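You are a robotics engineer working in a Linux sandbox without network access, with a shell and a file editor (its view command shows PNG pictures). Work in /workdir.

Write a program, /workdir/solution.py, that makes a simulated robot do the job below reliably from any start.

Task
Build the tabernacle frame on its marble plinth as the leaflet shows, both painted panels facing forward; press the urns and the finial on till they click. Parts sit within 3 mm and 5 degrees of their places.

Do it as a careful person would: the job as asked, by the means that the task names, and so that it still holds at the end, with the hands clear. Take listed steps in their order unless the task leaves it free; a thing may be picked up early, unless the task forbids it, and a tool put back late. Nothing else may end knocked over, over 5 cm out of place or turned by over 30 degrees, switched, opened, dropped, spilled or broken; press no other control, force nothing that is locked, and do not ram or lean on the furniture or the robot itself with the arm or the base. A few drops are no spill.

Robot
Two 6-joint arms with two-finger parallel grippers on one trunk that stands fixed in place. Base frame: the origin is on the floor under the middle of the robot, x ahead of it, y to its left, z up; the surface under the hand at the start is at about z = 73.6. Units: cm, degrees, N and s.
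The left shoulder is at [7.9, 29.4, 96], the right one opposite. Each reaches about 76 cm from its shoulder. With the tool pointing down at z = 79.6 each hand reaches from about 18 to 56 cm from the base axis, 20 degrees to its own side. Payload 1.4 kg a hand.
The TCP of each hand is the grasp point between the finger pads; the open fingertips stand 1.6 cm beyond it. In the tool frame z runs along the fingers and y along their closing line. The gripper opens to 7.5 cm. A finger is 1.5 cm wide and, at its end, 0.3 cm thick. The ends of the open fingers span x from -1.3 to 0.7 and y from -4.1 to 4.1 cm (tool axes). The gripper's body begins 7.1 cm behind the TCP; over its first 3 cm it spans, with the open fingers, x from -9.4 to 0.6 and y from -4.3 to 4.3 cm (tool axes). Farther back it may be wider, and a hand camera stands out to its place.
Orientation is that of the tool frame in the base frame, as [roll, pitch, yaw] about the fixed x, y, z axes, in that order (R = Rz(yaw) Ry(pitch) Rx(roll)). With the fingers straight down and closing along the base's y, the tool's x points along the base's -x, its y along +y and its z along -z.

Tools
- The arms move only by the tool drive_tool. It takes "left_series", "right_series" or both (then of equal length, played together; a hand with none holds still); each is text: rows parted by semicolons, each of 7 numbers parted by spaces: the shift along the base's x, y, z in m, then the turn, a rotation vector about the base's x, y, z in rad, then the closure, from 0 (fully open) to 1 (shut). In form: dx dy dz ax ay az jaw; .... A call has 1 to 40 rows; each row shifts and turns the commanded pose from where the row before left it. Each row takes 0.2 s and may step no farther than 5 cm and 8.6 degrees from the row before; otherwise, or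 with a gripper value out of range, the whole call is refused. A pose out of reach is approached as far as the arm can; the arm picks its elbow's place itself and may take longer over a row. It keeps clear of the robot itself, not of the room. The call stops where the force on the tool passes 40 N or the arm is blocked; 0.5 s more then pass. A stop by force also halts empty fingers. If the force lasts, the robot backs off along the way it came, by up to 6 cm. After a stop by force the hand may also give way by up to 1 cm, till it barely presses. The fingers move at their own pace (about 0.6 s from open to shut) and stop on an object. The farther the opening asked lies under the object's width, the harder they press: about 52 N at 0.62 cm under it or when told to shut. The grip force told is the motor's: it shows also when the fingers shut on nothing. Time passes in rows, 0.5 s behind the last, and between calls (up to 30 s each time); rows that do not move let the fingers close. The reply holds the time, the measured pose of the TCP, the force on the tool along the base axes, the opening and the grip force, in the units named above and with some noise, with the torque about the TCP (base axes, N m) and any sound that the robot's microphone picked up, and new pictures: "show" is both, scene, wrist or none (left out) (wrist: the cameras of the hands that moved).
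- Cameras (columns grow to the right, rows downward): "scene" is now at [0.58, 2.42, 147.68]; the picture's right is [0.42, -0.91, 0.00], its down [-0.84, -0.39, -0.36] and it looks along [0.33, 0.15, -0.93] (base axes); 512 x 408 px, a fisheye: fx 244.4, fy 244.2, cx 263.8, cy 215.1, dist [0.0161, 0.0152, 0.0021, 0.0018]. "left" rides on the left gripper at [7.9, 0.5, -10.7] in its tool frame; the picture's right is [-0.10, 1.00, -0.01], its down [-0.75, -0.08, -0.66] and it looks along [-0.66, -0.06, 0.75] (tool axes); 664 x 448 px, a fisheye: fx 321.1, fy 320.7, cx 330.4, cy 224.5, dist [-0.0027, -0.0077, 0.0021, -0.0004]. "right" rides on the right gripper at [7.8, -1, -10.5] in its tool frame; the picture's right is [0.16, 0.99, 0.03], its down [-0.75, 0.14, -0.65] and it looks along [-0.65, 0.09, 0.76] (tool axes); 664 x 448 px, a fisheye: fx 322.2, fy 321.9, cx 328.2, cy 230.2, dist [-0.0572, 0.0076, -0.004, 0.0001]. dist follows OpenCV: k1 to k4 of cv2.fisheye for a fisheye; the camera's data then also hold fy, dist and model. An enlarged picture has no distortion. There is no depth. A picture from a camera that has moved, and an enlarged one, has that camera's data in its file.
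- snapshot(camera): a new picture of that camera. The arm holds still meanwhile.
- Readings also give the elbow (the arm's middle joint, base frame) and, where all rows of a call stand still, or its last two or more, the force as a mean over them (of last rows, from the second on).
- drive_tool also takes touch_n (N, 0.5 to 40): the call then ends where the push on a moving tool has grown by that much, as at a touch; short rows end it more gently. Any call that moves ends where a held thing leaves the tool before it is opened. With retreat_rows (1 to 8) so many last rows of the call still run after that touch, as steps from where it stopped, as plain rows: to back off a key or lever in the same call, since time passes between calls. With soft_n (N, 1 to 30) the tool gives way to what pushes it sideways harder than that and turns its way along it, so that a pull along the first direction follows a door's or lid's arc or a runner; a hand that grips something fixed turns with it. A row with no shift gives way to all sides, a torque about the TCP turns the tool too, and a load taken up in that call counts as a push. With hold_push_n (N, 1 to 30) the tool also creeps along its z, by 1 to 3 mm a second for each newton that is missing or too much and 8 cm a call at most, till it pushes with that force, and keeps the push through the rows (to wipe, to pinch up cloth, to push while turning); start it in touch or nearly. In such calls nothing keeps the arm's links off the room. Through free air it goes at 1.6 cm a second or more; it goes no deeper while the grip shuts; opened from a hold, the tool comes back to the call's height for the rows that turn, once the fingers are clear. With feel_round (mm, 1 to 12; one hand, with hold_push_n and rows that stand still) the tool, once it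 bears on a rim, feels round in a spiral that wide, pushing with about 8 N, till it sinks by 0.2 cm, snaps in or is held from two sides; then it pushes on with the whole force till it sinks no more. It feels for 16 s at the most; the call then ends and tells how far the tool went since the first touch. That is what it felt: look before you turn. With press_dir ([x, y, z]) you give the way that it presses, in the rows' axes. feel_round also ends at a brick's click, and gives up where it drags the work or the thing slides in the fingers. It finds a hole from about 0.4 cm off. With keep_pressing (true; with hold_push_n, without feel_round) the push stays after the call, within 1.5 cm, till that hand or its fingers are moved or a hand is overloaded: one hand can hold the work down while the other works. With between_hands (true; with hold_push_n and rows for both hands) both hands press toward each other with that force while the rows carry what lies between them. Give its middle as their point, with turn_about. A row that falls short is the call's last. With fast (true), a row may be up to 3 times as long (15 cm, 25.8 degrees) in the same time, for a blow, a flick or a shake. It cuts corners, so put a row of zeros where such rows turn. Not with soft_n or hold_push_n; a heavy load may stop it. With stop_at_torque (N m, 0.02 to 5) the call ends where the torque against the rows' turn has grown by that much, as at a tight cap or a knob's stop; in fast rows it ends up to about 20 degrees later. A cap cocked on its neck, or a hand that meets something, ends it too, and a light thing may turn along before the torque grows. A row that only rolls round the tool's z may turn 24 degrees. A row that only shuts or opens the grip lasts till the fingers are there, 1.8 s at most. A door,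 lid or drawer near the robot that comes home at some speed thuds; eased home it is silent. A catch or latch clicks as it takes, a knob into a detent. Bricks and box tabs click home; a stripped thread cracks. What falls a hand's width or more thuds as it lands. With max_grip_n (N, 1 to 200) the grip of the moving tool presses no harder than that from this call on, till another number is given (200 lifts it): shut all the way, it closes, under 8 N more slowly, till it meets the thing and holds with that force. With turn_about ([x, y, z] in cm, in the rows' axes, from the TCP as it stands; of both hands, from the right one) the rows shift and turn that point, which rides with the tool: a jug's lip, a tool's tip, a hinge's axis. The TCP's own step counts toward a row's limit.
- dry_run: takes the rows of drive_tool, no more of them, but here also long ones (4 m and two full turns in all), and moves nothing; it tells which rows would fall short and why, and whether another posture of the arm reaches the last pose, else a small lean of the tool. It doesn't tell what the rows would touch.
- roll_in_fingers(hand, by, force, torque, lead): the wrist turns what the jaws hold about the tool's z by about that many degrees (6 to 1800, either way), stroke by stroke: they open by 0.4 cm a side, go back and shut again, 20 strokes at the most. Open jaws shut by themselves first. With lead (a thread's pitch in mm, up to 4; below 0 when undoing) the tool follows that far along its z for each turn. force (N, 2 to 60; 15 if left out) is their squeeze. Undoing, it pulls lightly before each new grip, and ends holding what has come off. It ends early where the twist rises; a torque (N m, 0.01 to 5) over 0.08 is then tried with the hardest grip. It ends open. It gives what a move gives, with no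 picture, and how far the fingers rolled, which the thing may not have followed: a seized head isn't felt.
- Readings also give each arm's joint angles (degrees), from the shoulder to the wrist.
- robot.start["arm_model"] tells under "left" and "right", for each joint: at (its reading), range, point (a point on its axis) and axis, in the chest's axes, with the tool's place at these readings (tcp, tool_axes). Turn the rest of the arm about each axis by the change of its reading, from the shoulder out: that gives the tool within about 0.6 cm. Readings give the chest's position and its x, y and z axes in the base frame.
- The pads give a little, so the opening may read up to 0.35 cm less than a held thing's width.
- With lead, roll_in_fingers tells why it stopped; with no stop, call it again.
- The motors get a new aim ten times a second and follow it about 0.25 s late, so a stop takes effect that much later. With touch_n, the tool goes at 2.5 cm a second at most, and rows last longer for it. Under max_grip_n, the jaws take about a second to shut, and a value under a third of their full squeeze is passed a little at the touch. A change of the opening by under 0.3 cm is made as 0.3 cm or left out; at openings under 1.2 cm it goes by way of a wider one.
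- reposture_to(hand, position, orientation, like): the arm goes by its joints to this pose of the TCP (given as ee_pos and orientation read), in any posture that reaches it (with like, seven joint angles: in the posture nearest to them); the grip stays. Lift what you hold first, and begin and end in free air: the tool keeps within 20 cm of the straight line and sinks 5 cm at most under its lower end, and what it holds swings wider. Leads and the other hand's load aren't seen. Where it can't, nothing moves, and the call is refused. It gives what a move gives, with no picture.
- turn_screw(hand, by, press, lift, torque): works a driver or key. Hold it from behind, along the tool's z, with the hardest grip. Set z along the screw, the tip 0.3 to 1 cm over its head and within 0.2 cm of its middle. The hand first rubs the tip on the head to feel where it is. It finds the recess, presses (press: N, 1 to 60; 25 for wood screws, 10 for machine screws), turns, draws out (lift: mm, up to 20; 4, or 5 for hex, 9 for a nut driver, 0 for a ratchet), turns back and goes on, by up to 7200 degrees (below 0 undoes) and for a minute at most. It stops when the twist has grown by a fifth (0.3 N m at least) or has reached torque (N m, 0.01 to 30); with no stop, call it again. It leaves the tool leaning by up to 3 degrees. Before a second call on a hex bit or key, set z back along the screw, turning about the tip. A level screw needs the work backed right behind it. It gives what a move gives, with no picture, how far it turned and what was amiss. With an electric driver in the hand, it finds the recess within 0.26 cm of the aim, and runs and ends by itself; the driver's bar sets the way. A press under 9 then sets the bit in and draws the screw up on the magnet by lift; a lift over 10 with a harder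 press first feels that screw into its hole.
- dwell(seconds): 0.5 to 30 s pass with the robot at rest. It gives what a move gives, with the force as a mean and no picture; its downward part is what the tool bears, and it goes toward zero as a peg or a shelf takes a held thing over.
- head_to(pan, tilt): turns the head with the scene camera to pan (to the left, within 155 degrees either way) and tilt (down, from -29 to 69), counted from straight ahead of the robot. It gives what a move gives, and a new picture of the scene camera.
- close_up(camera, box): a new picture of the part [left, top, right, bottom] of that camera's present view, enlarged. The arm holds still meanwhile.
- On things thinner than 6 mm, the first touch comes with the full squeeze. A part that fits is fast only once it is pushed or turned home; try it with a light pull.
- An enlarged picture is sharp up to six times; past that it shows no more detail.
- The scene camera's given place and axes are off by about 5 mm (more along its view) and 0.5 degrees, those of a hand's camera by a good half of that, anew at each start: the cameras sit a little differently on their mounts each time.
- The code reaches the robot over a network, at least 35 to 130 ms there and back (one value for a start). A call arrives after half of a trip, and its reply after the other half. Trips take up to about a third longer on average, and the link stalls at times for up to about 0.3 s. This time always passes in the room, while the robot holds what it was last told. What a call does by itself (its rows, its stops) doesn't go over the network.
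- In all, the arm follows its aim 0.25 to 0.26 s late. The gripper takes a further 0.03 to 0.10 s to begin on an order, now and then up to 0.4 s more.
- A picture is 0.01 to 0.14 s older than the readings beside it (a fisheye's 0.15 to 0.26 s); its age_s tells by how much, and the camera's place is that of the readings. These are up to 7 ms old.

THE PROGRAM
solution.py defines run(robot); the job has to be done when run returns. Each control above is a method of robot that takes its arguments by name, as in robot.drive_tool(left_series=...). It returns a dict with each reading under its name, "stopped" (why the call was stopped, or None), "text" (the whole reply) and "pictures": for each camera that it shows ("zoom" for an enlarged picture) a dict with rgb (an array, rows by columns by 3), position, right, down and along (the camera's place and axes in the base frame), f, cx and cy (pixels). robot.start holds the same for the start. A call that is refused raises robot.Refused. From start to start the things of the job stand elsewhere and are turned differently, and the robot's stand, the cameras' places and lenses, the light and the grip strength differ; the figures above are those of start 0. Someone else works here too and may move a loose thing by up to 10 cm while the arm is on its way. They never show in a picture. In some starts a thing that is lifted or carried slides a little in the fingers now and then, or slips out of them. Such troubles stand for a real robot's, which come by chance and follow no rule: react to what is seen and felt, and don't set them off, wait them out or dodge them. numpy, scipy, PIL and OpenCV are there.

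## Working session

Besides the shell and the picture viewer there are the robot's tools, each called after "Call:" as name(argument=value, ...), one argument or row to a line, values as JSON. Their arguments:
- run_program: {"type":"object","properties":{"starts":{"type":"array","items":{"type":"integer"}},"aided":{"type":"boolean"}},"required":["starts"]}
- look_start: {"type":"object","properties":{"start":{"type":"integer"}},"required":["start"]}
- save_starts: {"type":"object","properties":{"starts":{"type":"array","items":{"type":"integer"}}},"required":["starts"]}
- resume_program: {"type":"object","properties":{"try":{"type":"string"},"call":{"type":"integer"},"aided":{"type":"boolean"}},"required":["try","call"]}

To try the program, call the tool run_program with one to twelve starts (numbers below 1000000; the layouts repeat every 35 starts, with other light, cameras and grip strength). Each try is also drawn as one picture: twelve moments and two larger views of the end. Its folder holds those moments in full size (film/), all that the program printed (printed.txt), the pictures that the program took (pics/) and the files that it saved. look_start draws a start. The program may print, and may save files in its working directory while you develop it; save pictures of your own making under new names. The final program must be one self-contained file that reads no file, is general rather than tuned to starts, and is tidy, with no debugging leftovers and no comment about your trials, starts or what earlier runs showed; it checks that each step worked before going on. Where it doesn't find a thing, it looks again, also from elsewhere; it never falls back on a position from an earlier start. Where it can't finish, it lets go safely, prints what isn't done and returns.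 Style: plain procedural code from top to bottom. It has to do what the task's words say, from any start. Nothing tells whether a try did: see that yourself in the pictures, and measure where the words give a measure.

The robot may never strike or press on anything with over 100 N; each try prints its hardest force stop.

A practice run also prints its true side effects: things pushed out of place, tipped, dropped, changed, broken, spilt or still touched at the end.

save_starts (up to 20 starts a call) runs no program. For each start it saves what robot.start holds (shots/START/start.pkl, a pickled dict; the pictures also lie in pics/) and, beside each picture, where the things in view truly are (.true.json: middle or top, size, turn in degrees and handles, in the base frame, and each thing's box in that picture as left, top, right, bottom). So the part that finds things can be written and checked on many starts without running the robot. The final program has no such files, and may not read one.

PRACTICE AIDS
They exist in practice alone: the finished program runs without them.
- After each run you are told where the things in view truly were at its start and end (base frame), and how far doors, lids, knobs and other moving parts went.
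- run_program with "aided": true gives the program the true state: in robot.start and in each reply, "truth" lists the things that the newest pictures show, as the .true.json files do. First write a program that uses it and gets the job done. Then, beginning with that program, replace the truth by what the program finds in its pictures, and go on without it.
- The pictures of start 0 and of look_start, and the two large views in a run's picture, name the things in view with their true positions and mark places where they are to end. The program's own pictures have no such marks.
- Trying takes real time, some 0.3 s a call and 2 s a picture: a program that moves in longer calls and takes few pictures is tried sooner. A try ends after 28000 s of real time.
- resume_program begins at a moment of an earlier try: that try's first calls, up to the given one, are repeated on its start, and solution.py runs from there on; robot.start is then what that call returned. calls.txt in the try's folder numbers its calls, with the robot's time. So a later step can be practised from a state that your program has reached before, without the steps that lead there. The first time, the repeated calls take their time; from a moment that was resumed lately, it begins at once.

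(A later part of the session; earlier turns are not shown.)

View /workdir/v/a.png

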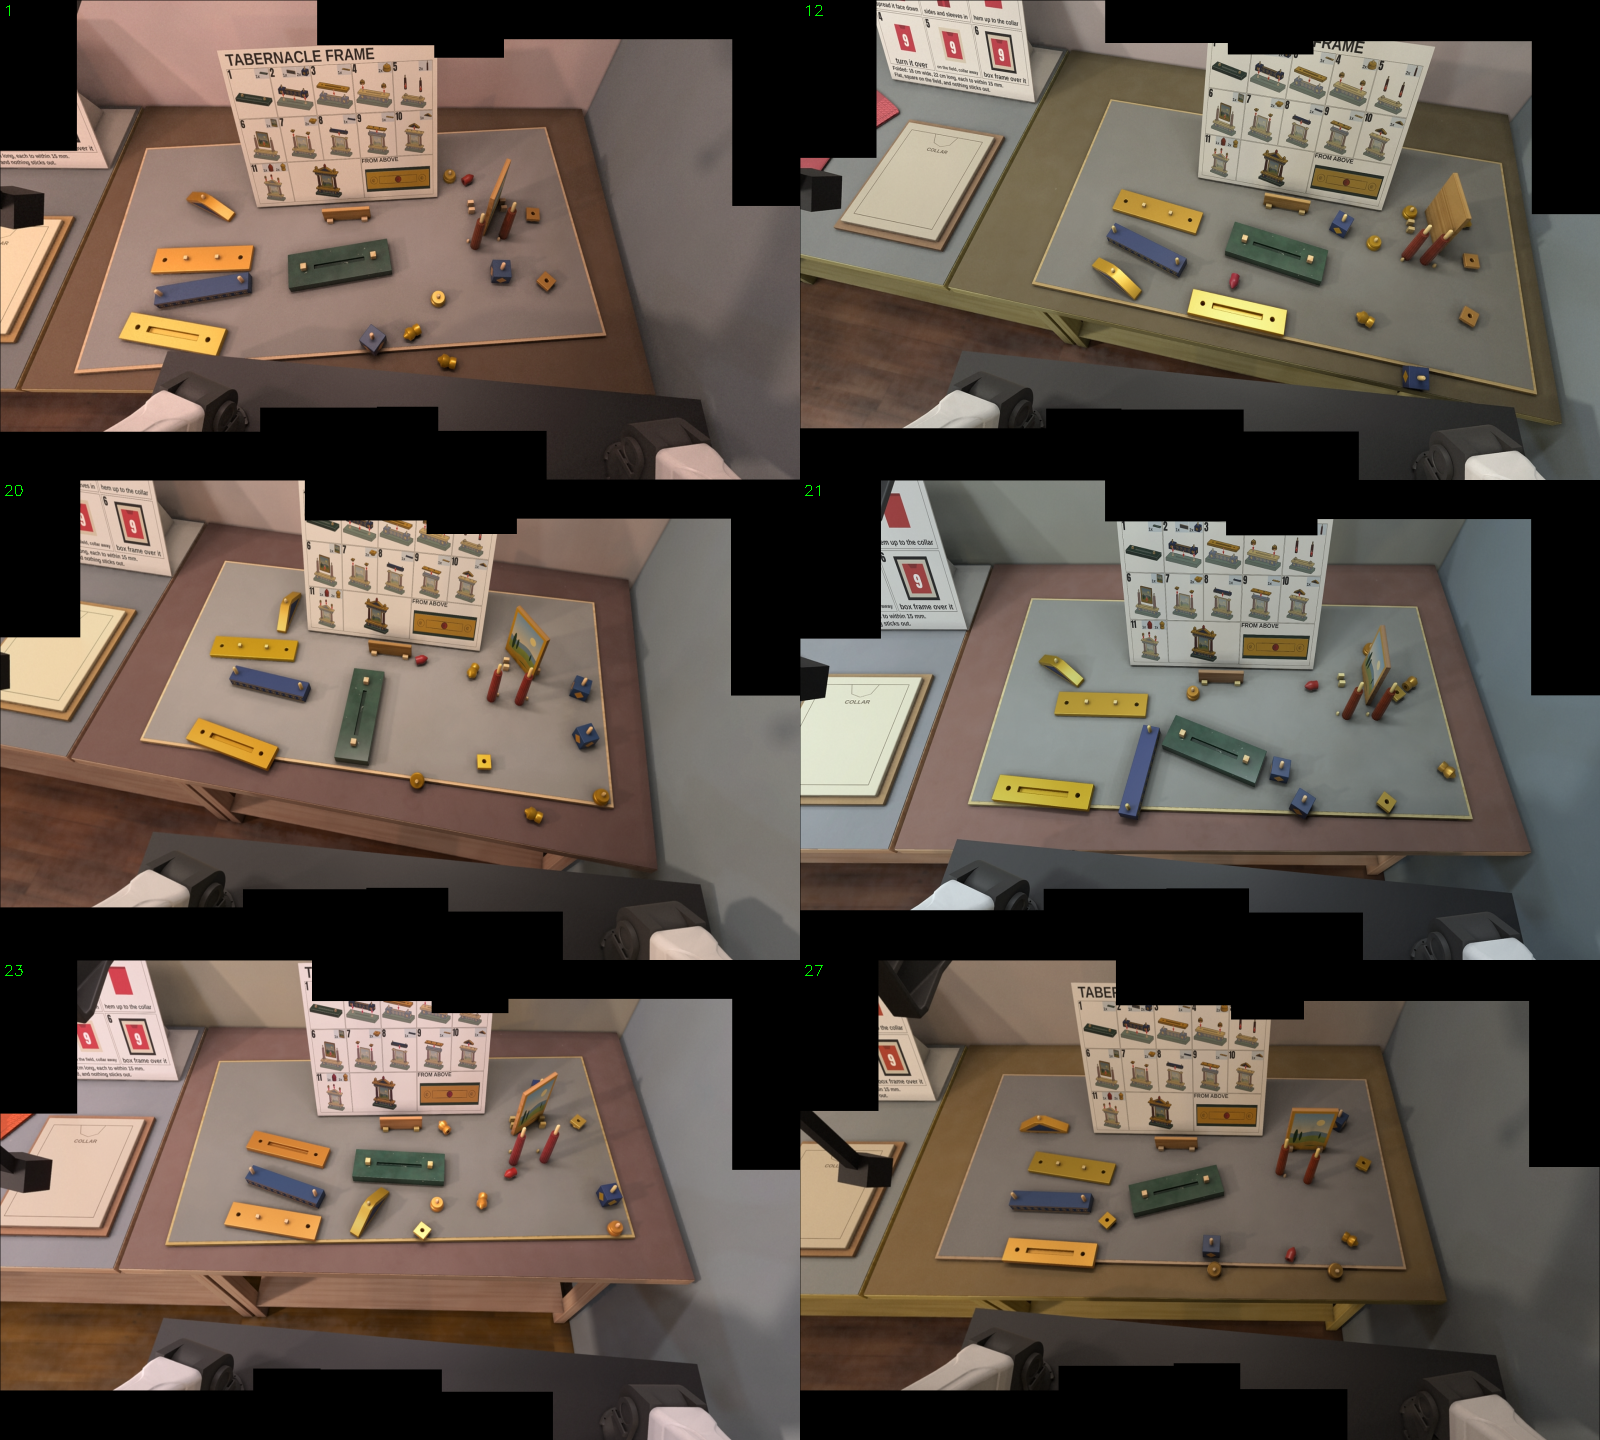

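```bash
cd /workdir && ls -la src tools exp && cat src/00_head.py src/10_geom.py src/20_shapes.py
```

```text
exp:
total 16
drwxr-xr-x  2 agent agent 4096 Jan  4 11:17 .
drwxr-xr-x 10 agent agent 4096 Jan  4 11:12 ..
-rw-r--r--  1 agent agent 3258 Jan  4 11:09 lib0.py
-rw-r--r--  1 agent agent 1129 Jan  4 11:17 survey0.py

src:
total 40
drwxr-xr-x  2 agent agent 4096 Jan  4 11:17 .
drwxr-xr-x 10 agent agent 4096 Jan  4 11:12 ..
-rw-r--r--  1 agent agent  285 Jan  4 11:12 00_head.py
-rw-r--r--  1 agent agent 1396 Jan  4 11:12 10_geom.py
-rw-r--r--  1 agent agent 5041 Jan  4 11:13 20_shapes.py
-rw-r--r--  1 agent agent 6833 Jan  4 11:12 30_camera.py
-rw-r--r--  1 agent agent 5466 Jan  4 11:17 60_arm.py

tools:
total 60
drwxr-xr-x  2 agent agent  4096 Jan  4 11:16 .
drwxr-xr-x 10 agent agent  4096 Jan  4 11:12 ..
-rw-r--r--  1 agent agent  6517 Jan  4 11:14 ba.py
-rw-r--r--  1 agent agent   437 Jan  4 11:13 bav.py
-rw-r--r--  1 agent agent   378 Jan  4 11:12 build.py
-rw-r--r--  1 agent agent  3461 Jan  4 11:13 dims.py
-rw-r--r--  1 agent agent  1464 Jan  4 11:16 errfit.py
-rw-r--r--  1 agent agent  1828 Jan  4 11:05 lay.py
-rw-r--r--  1 agent agent   513 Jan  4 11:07 mont.py
-rw-r--r--  1 agent agent 19020 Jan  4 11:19 sol.py
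"""Build the tabernacle frame on its plinth with two soft arms.

Lengths are in cm and angles in degrees. A pose is a 4 x 4 matrix in the base frame.
"""
import itertools

import cv2
import numpy as np
from scipy.spatial import ConvexHull
from scipy.spatial.transform import Rotation


# ---------------------------------------------------------------- poses

X, Y, Z = np.eye(3)
inverse = np.linalg.inv


def length(v):
    return np.sqrt((np.asarray(v) ** 2).sum(-1))


def unit(v):
    return v / np.maximum(length(v), 1e-12)[..., None]


def dot(a, b):
    return (a * b).sum(-1)


def pose(axes, position):
    matrix = np.eye(4)
    matrix[:3, :3], matrix[:3, 3] = axes, position
    return matrix


def shift(offset):
    return pose(np.eye(3), offset)


def turn(vector, about=np.zeros(3)):
    """Rotation by a rotation vector in degrees, about a point."""
    axes = Rotation.from_rotvec(vector, degrees=True).as_matrix()
    return pose(axes, about - axes @ about)


def turn_between(start, end):
    return Rotation.from_matrix(end[:3, :3] @ start[:3, :3].T).as_rotvec(degrees=True)


def moved(matrix, points):
    return np.asarray(points, float) @ matrix[:3, :3].T + matrix[:3, 3]


def angle(a, b):
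    return np.degrees(np.arccos(np.clip(dot(unit(a), unit(b)), -1, 1)))


def heading(v):
    return np.degrees(np.arctan2(v[..., 1], v[..., 0]))


def compass(count):
    a = np.arange(count) * 2 * np.pi / count
    return np.stack([np.cos(a), np.sin(a), 0 * a], -1)


def spaced(a, b, step):
    """Points along a segment, none of them on its ends."""
    count = int(length(b - a) / step) + 1
    return a + ((np.arange(count) + 0.5) / count)[:, None] * (b - a)


# ---------------------------------------------------------------- shapes
# A shape is made of convex solids (they hide and they collide), edge samples (point, tangent,
# the two faces' normals, bevel), flank samples of turned surfaces (centre, radius, normal)
# and skin samples (point, normal, paint).

MAT, GOLD, BLUE, RED, WOOD, MARBLE, PLAIN = range(7)
EDGE_STEP, SKIN_STEP = 0.22, 0.55


def table(*columns):
    """Samples from columns that hold a row for each sample or one row for all."""
    columns = [np.atleast_2d(np.asarray(c, float)) for c in columns]
    return np.hstack([np.broadcast_to(c, (len(columns[0]), c.shape[1])) for c in columns])


def piece(solids=(), edges=(), flanks=(), skin=()):
    return {'solids': list(solids), 'edges': list(edges), 'flanks': list(flanks), 'skin': list(skin)}


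def edge(a, b, first, second, bevel=0.0):
    inset = bevel * (first + second) / (1 + first @ second)
    along = unit(b - a)
    return table(spaced(a + bevel * along, b - bevel * along, EDGE_STEP) - inset, along, first, second, bevel)


def face_skin(corners, normal, paint):
    u = unit(corners[1] - corners[0])
    frame = np.stack([u, np.cross(normal, u)])
    flat = (corners - corners[0]) @ frame.T
    lines = [spaced(flat.min(0)[[k]], flat.max(0)[[k]], SKIN_STEP)[:, 0] for k in range(2)]
    grid = np.stack(np.meshgrid(*lines), -1).reshape(-1, 2)
    sides = ConvexHull(flat).equations
    grid = grid[(grid @ sides[:, :2].T + sides[:, 2]).max(1) < 0]
    return table(corners[0] + grid @ frame, normal, paint)


def prism(outline, sweep, paint, bevel):
    """A convex outline, anticlockwise about the vector along which it is swept."""
    low, axis = np.array(outline, float), unit(sweep)
    normals = unit(np.cross(np.roll(low, -1, 0) - low, axis))
    edges, skin = [], [face_skin(low, -axis, paint), face_skin(low + sweep, axis, paint)]
    for k, (a, b) in enumerate(zip(low, np.roll(low, -1, 0))):
        edges += [edge(a, b, normals[k], -axis, bevel), edge(a + sweep, b + sweep, normals[k], axis, bevel),
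                  edge(a, a + sweep, normals[k - 1], normals[k], bevel)]
        skin.append(face_skin(np.array([a, b, b + sweep, a + sweep]), normals[k], paint))
    corners = np.vstack([low, low + sweep])
    return piece([corners - 0.3 * bevel * np.sign(corners - corners.mean(0))], edges, skin=skin)


def rectangle(long, wide, z, x=0.0, y=0.0):
    return np.array([[x + i * long / 2, y + j * wide / 2, z] for i, j in ((-1, -1), (1, -1), (1, 1), (-1, 1))])


def block(long, wide, foot, top, paint, bevel=0.0, x=0.0, y=0.0):
    return prism(rectangle(long, wide, foot, x, y), (top - foot) * Z, paint, bevel)


def rim(centre, radius, first, second):
    """A circular edge; the faces' normals are given as (outward, upward)."""
    out = compass(max(12, int(2 * np.pi * radius / EDGE_STEP)))
    return table(centre + radius * out, np.cross(Z, out), first[0] * out + first[1] * Z,
                 second[0] * out + second[1] * Z, 0)


def turned(profile, paint, x=0.0):
    """A solid of revolution from (radius, height) pairs, foot first."""
    profile = np.array(profile, float)
    normals = np.vstack([[0, -1], unit(np.diff(profile, axis=0))[:, ::-1] * [1, -1], [0, 1]])
    made, out = piece(), compass(12)
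    for k, (radius, z) in enumerate(profile):
        if normals[k] @ normals[k + 1] < 0.75:
            made['edges'].append(rim(x * X + z * Z, radius, normals[k], normals[k + 1]))
    for a, b, normal in zip(profile, profile[1:], normals[1:]):
        made['solids'].append(np.vstack([x * X + z * Z + radius * out for radius, z in (a, b)]))
        made['flanks'] += [table(x * X + z * Z, radius, normal) for radius, z in spaced(a, b, EDGE_STEP * 0.7)]
        made['skin'] += [table(x * X + z * Z + radius * out, normal[0] * out + normal[1] * Z, paint)
                         for radius, z in spaced(a, b, SKIN_STEP)]
    return made


def marking(corners, normal):
    corners = np.array(corners, float)
    return piece(edges=[edge(a, b, normal, normal) for a, b in zip(corners, np.roll(corners, -1, 0))])


def bore(radius, z, x=0.0, up=1):
    return piece(edges=[rim(x * X + z * Z, radius, (0, up), (0, up))])


def shape(pieces, scale=1.0):
    def joined(key, width, lengths):
        rows = np.vstack([np.zeros((0, width))] + [r for p in pieces for r in p[key]])
        rows[:, lengths] *= scale
        return rows

    solids = [s * scale for p in pieces for s in p['solids']]
    planes = [np.unique(ConvexHull(s).equations.round(5), axis=0) for s in solids]
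    most, corners = max(map(len, planes)), np.vstack(solids)
    low, high = corners.min(0), corners.max(0)
    middle = (low + high) / 2
    return {'solids': solids, 'planes': np.array([p[np.arange(most) % len(p)] for p in planes]),
            'corners': corners, 'middle': middle, 'size': high - low, 'radius': length(corners - middle).max(),
            'edges': joined('edges', 13, [0, 1, 2, 12]), 'flanks': joined('flanks', 6, [0, 1, 2, 3]),
            'skin': joined('skin', 7, [0, 1, 2])}
```

```bash
cd /workdir && cat src/30_camera.py src/60_arm.py tools/build.py
```

```text
# ---------------------------------------------------------------- pictures

def camera_pose(picture):
    axes = np.stack([picture['right'], picture['down'], picture['along']], 1)
    return pose(Rotation.from_matrix(axes).as_matrix(), picture['position'])


def make_view(picture, camera):
    """A picture made ready for fitting; camera is a dict that holds the pose."""
    rgb = picture['rgb'].astype(np.float32)
    return {'camera': camera, 'rgb': rgb, 'size': np.array(rgb.shape[1::-1]), 'dist': picture.get('dist'),
            'focal': np.array([picture['f'], picture.get('fy', picture['f'])]),
            'centre': np.array([picture['cx'], picture['cy']]) - PIXEL_SHIFT,
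            'tones': tones(cv2.GaussianBlur(rgb, (0, 0), 0.8))}


PIXEL_SHIFT = 0.5


def tones(rgb):
    """Brightness and two hues on a logarithmic scale; the hues weigh more, as shadows leave them alone."""
    mix = np.array([[0.33, 0.33, 0.33], [1.0, -1.0, 0.0], [0.5, 0.5, -1.0]], np.float32)
    return np.log(rgb + 30) @ mix.T


def project(view, points):
    local = moved(inverse(view['camera']['pose']), points)
    if view['dist'] is None:
        flat = local[..., :2] / np.maximum(local[..., 2:], 1e-3)
    else:
        off = np.arctan2(length(local[..., :2]), local[..., 2])
        bent = off * (1 + sum(k * np.minimum(off, 1.3) ** (2 * n + 2) for n, k in enumerate(view['dist'])))
        flat = unit(local[..., :2]) * bent[..., None]
    return view['centre'] + view['focal'] * flat


def in_frame(view, pixels, border=3):
    inside = ((pixels > border) & (pixels < view['size'] - 1 - border)).all(-1)
    if view['dist'] is not None:
        inside &= length((pixels - view['centre']) / view['focal']) < 0.98
    return inside


def sample(image, pixels):
    flat = pixels.reshape(-1, 2).astype(np.float32)
    padded = np.resize(flat, (len(flat) // 1024 + 1, 1024, 2)) if len(flat) else np.zeros((1, 1, 2), np.float32)
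    values = cv2.remap(image, padded, None, cv2.INTER_LINEAR, borderMode=cv2.BORDER_REPLICATE)
    return values.reshape(-1, *image.shape[2:])[:len(flat)].reshape(pixels.shape[:-1] + image.shape[2:])


def hidden(eye, points, things):
    """Which of the points have one of the things between them and the eye."""
    covered = np.zeros(len(points), bool)
    far = length(points - eye)
    rays = (points - eye) / far[:, None]
    for thing in things:
        form, halo = thing['shape'], thing.get('halo', 0.0)
        middle, radius = moved(thing['pose'], form['middle']) - eye, form['radius'] + halo
        depth = rays @ middle
        near = np.flatnonzero(~covered & (middle @ middle - depth ** 2 < radius ** 2) & (depth - radius < far))
        if not len(near):
            continue
        normals, offsets = form['planes'][..., :3], form['planes'][..., 3]
        outside = normals @ moved(inverse(thing['pose']), eye) + offsets - halo
        rate = normals @ (rays[near] @ thing['pose'][:3, :3]).T + 1e-12
        meet = -outside[..., None] / rate
        enter = np.where(rate < 0, meet, 0.0).max(1)
        leave = np.where(rate > 0, meet, np.inf).min(1)
        covered[near] = (np.minimum(leave, far[near]) - enter > 0.08).any(0)
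    return covered


def contour(thing, eye):
    """Points, tangents and weights of the edges that a thing shows to an eye, and their sample numbers."""
    eye = moved(inverse(thing['pose']), eye)
    point, tangent, first, second, bevel = np.split(thing['shape']['edges'], [3, 6, 9, 12], 1)
    sight = unit(eye - point)
    facing = np.sort([dot(first, sight), dot(second, sight)], 0)
    between, across = unit(first + second), unit(np.cross(tangent, sight))
    outline = facing[0] < 0
    point = point + bevel * np.where(outline[:, None], across * np.sign(dot(across, between))[:, None], between)
    bend = dot(first, second)
    weight = np.where(outline | (bend > 0.999), 1.0, 0.3 * (bend < 0.75)) * (facing[1] > 0.12)
    weight *= np.where(np.abs(facing[0]) < 0.06, 0.3, 1)
    points, tangents, weights = [point], [tangent], [weight]
    centre, radius, outward, upward = np.split(thing['shape']['flanks'], [3, 4, 5], 1)
    level = (eye - centre) * [1, 1, 0]
    cosine = (radius - upward * (eye - centre)[:, 2:] / outward) / length(level)[:, None]
    for side in (-1, 1):
        out = cosine * unit(level) + side * np.sqrt(np.maximum(1 - cosine ** 2, 0)) * np.cross(Z, unit(level))
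        points.append(centre + radius * out)
        tangents.append(outward * Z - upward * out)
        weights.append(1.0 * (np.abs(cosine[:, 0]) < 0.9))
    weights = np.concatenate(weights)
    shown = np.flatnonzero(weights)
    return (moved(thing['pose'], np.vstack(points)[shown]), np.vstack(tangents)[shown] @ thing['pose'][:3, :3].T,
            weights[shown], shown)


def seen_contour(view, thing, things):
    """The part of a thing's contour that a view shows."""
    eye = view['camera']['pose'][:3, 3]
    found = contour(thing, eye)
    keep = np.flatnonzero(in_frame(view, project(view, found[0])))
    keep = keep[~hidden(eye, found[0][keep], things)]
    return [column[keep] for column in found]


def pixel_normals(view, points, tangents):
    pixels = project(view, points)
    along = unit(project(view, points + 0.01 * tangents) - pixels)
    return pixels, along[:, ::-1] * [1, -1]


def edge_candidates(view, pixels, normals, reach, count=4):
    """Offsets along each normal at which the picture has an edge running the right way, and their strengths."""
    steps = np.arange(-reach - 2, reach + 3)
    along = normals[:, ::-1] * [1, -1]
    line = pixels[:, None] + steps[:, None] * normals[:, None]
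    before, on, after = (sample(view['tones'], line + k * along[:, None]) for k in (-1.5, 0, 1.5))
    profile = (before + on + after) / 3
    slope = length(profile[:, 2:] - profile[:, :-2]) / 2
    sideways = length(after - before)[:, 2:-2] / 3
    left, peak, right = slope[:, :-2], slope[:, 1:-1], slope[:, 2:]
    strength = np.where((peak > left) & (peak >= right) & (peak > 0.014) & (peak > 1.5 * sideways), peak, 0)
    offset = steps[2:-2] + 0.5 * (right - left) / np.maximum(2 * peak - left - right, 1e-6) * (strength > 0)
    best = np.argsort(-strength, 1)[:, :count]
    return np.take_along_axis(offset, best, 1), np.take_along_axis(strength, best, 1)


def edge_field(view, blur):
    """Edge directions as doubled angles, nearly independent of contrast."""
    if 'field' not in view:
        gx, gy = (cv2.Sobel(view['tones'], cv2.CV_32F, 1 - k, k, scale=1 / 8) for k in range(2))
        xx, yy, xy = dot(gx, gx), dot(gy, gy), dot(gx, gy)
        view['field'] = np.dstack([xx - yy, 2 * xy]) / (xx + yy + 0.03 ** 2)[..., None]
    return cv2.GaussianBlur(view['field'], (0, 0), blur)


def doubled(normals):
    return np.stack([normals[:, 0] ** 2 - normals[:, 1] ** 2, 2 * normals[:, 0] * normals[:, 1]], 1)


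# ---------------------------------------------------------------- arms
# An arm's true pose differs from its readings. The model of that difference has 22 numbers:
# shift and turn of the foot, six joint offsets, four sags, shift and turn of the camera's mount.

ERROR_SPREAD = np.repeat([2.5, 1.5, 3.0, 0.4, 0.3, 0.4], [3, 3, 6, 4, 3, 3])
FULL_OPENING = 7.5


def make_arm(start, name):
    model = start['arm_model'][name]
    real = length(np.array(model['axis'])) > 0.5
    point, axis, at = (np.array(model[key])[real] for key in ('point', 'axis', 'at'))
    tool_axes = np.array(model['tool_axes'])
    upper, fore = point[2] - point[1], point[3] - point[2]
    drop = point[4] - point[3] - dot(point[4] - point[3], axis[4]) * axis[4]
    arm = {'name': name, 'side': np.sign(axis[0][2]), 'limits': np.array(model['range'])[real],
           'foot': np.array([*point[0][:2], point[1][2]]) + start['chest position'],
           'links': [length((point[1] - point[0])[:2]), length(upper), length(fore), length(drop)],
           'crook': at[2] - angle(upper, fore), 'tip': tool_axes @ (model['tcp'] - point[3] - drop),
           'errors': np.zeros(22), 'sightings': [], 'held': None, 'opening': FULL_OPENING,
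           'picture': start['pictures'][name]}
    read_arm(arm, start)
    arm['command'] = arm['read']
    arm['mount'] = inverse(arm['read']) @ camera_pose(arm['picture'])
    return arm


def read_arm(arm, reply):
    name = arm['name']
    axes = Rotation.from_euler('xyz', reply[name + '_orientation'], degrees=True).as_matrix()
    arm['read'] = pose(axes, reply[name + '_ee_pos'])
    arm['joints'] = solve_joints(arm, arm['read'])[0]
    arm['width'] = reply[name + '_grip_width']
    arm['force'] = np.array(reply.get(name + '_mean force', reply[name + '_wrist_force']))


def hinge(offset, axis, degrees):
    """Poses that shift and then turn about a coordinate axis, one for each angle."""
    matrix = np.tile(shift(offset), np.shape(degrees) + (1, 1))
    i, j = (axis + 1) % 3, (axis + 2) % 3
    matrix[..., i, i] = matrix[..., j, j] = np.cos(np.radians(degrees))
    matrix[..., j, i] = np.sin(np.radians(degrees))
    matrix[..., i, j] = -matrix[..., j, i]
    return matrix


def link_poses(arm, joints):
    """Poses of the six links and of the tool, as the readings would give them."""
    (out, upper, fore, drop), side, q = arm['links'], arm['side'], np.moveaxis(joints, -1, 0)
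    steps = [hinge(arm['foot'], 2, side * q[0]), hinge(out * X, 1, q[1]), hinge(upper * Z, 1, q[2] - arm['crook']),
             hinge(fore * Z, 1, q[3] + arm['crook']), hinge(drop * Z, 0, side * (q[4] - 90)),
             hinge(0 * Z, 2, side * q[5]), shift(arm['tip'])]
    return list(itertools.accumulate(steps, np.matmul))


def solve_joints(arm, tools):
    """Joint angles at which the readings give these tool poses, and the cosine of the elbow's bend."""
    (out, upper, fore, drop), side = arm['links'], arm['side']
    x, z = tools[..., :3, 0], tools[..., :3, 2]
    wrist = tools[..., :3, 3] - tools[..., :3, :3] @ arm['tip'] - arm['foot']
    radial = unit(wrist * [1, 1, 0])
    swing = np.arcsin(np.clip(dot(z, np.cross(Z, radial)), -1, 1))
    pitch = np.pi - np.arctan2(dot(z, radial), -z[..., 2])
    far, high = dot(wrist, radial) - out - drop * np.sin(pitch), wrist[..., 2] - drop * np.cos(pitch)
    stretch = (far ** 2 + high ** 2 - upper ** 2 - fore ** 2) / (2 * upper * fore)
    bend = np.arccos(np.clip(stretch, -1, 1))
    shoulder = np.arctan2(far, high) - np.arctan2(fore * np.sin(bend), upper + fore * np.cos(bend))
    elbow = bend + np.radians(arm['crook'])
    unrolled = radial * np.cos(pitch)[..., None] - Z * np.sin(pitch)[..., None]
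    roll = np.arctan2(dot(np.cross(unrolled, x), z), dot(unrolled, x))
    joints = [side * np.radians(heading(radial)), shoulder, elbow, pitch - shoulder - elbow,
              np.pi / 2 - side * swing, side * roll]
    return np.degrees(np.stack(joints, -1)), stretch


def joint_errors(arm, joints, errors):
    links = link_poses(arm, joints)
    weight = links[5][..., :3, 3] + 4 * links[5][..., :3, 2]
    wrong = np.zeros(np.shape(joints)) + errors[6:12]
    for k, axis, lever in ((1, 1, 30), (2, 1, 30), (3, 1, 12), (4, 0, 12)):
        torque = np.cross(weight - links[k][..., :3, 3], -Z)
        wrong[..., k] += errors[11 + k] * dot(torque, links[k][..., :3, axis]) / lever
    return wrong


def foot_error(arm, errors):
    return shift(errors[:3]) @ turn(errors[3:6], arm['foot'])


def true_links(arm, joints, errors=None):
    errors = arm['errors'] if errors is None else errors
    foot = foot_error(arm, errors)
    return [foot @ link for link in link_poses(arm, joints + joint_errors(arm, joints, errors))]


def true_mount(arm, errors=None):
    errors = arm['errors'] if errors is None else errors
    return arm['mount'] @ shift(errors[16:19]) @ turn(errors[19:22])


def tool_pose(arm):
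    return true_links(arm, arm['joints'])[-1]


def joints_for(arm, tools):
    """Joint readings that truly put the tool at these poses, and the degrees left to the nearest limit."""
    joints, stretch = solve_joints(arm, inverse(foot_error(arm, arm['errors'])) @ tools)
    joints = joints - joint_errors(arm, joints - arm['errors'][6:12], arm['errors'])
    room = np.minimum(joints - arm['limits'][:, 0], arm['limits'][:, 1] - joints).min(-1)
    room = np.minimum(room, joints[..., 2] - arm['crook'] - 8)
    return joints, np.where(stretch < 1, room, -90)

import glob,sys
def source(extra=(),upto='99'):
    s='\n'.join(open(f).read().rstrip('\n')+'\n' for f in sorted(glob.glob('/workdir/src/*.py')) if f.split('/')[-1][:2]<=upto)
    for e in extra: s+='\n\n'+open(e).read()
    return s
if __name__=='__main__':
    open('/workdir/solution.py','w').write(source(sys.argv[1:]))
    open('/workdir/tools/sol.py','w').write(source())
```

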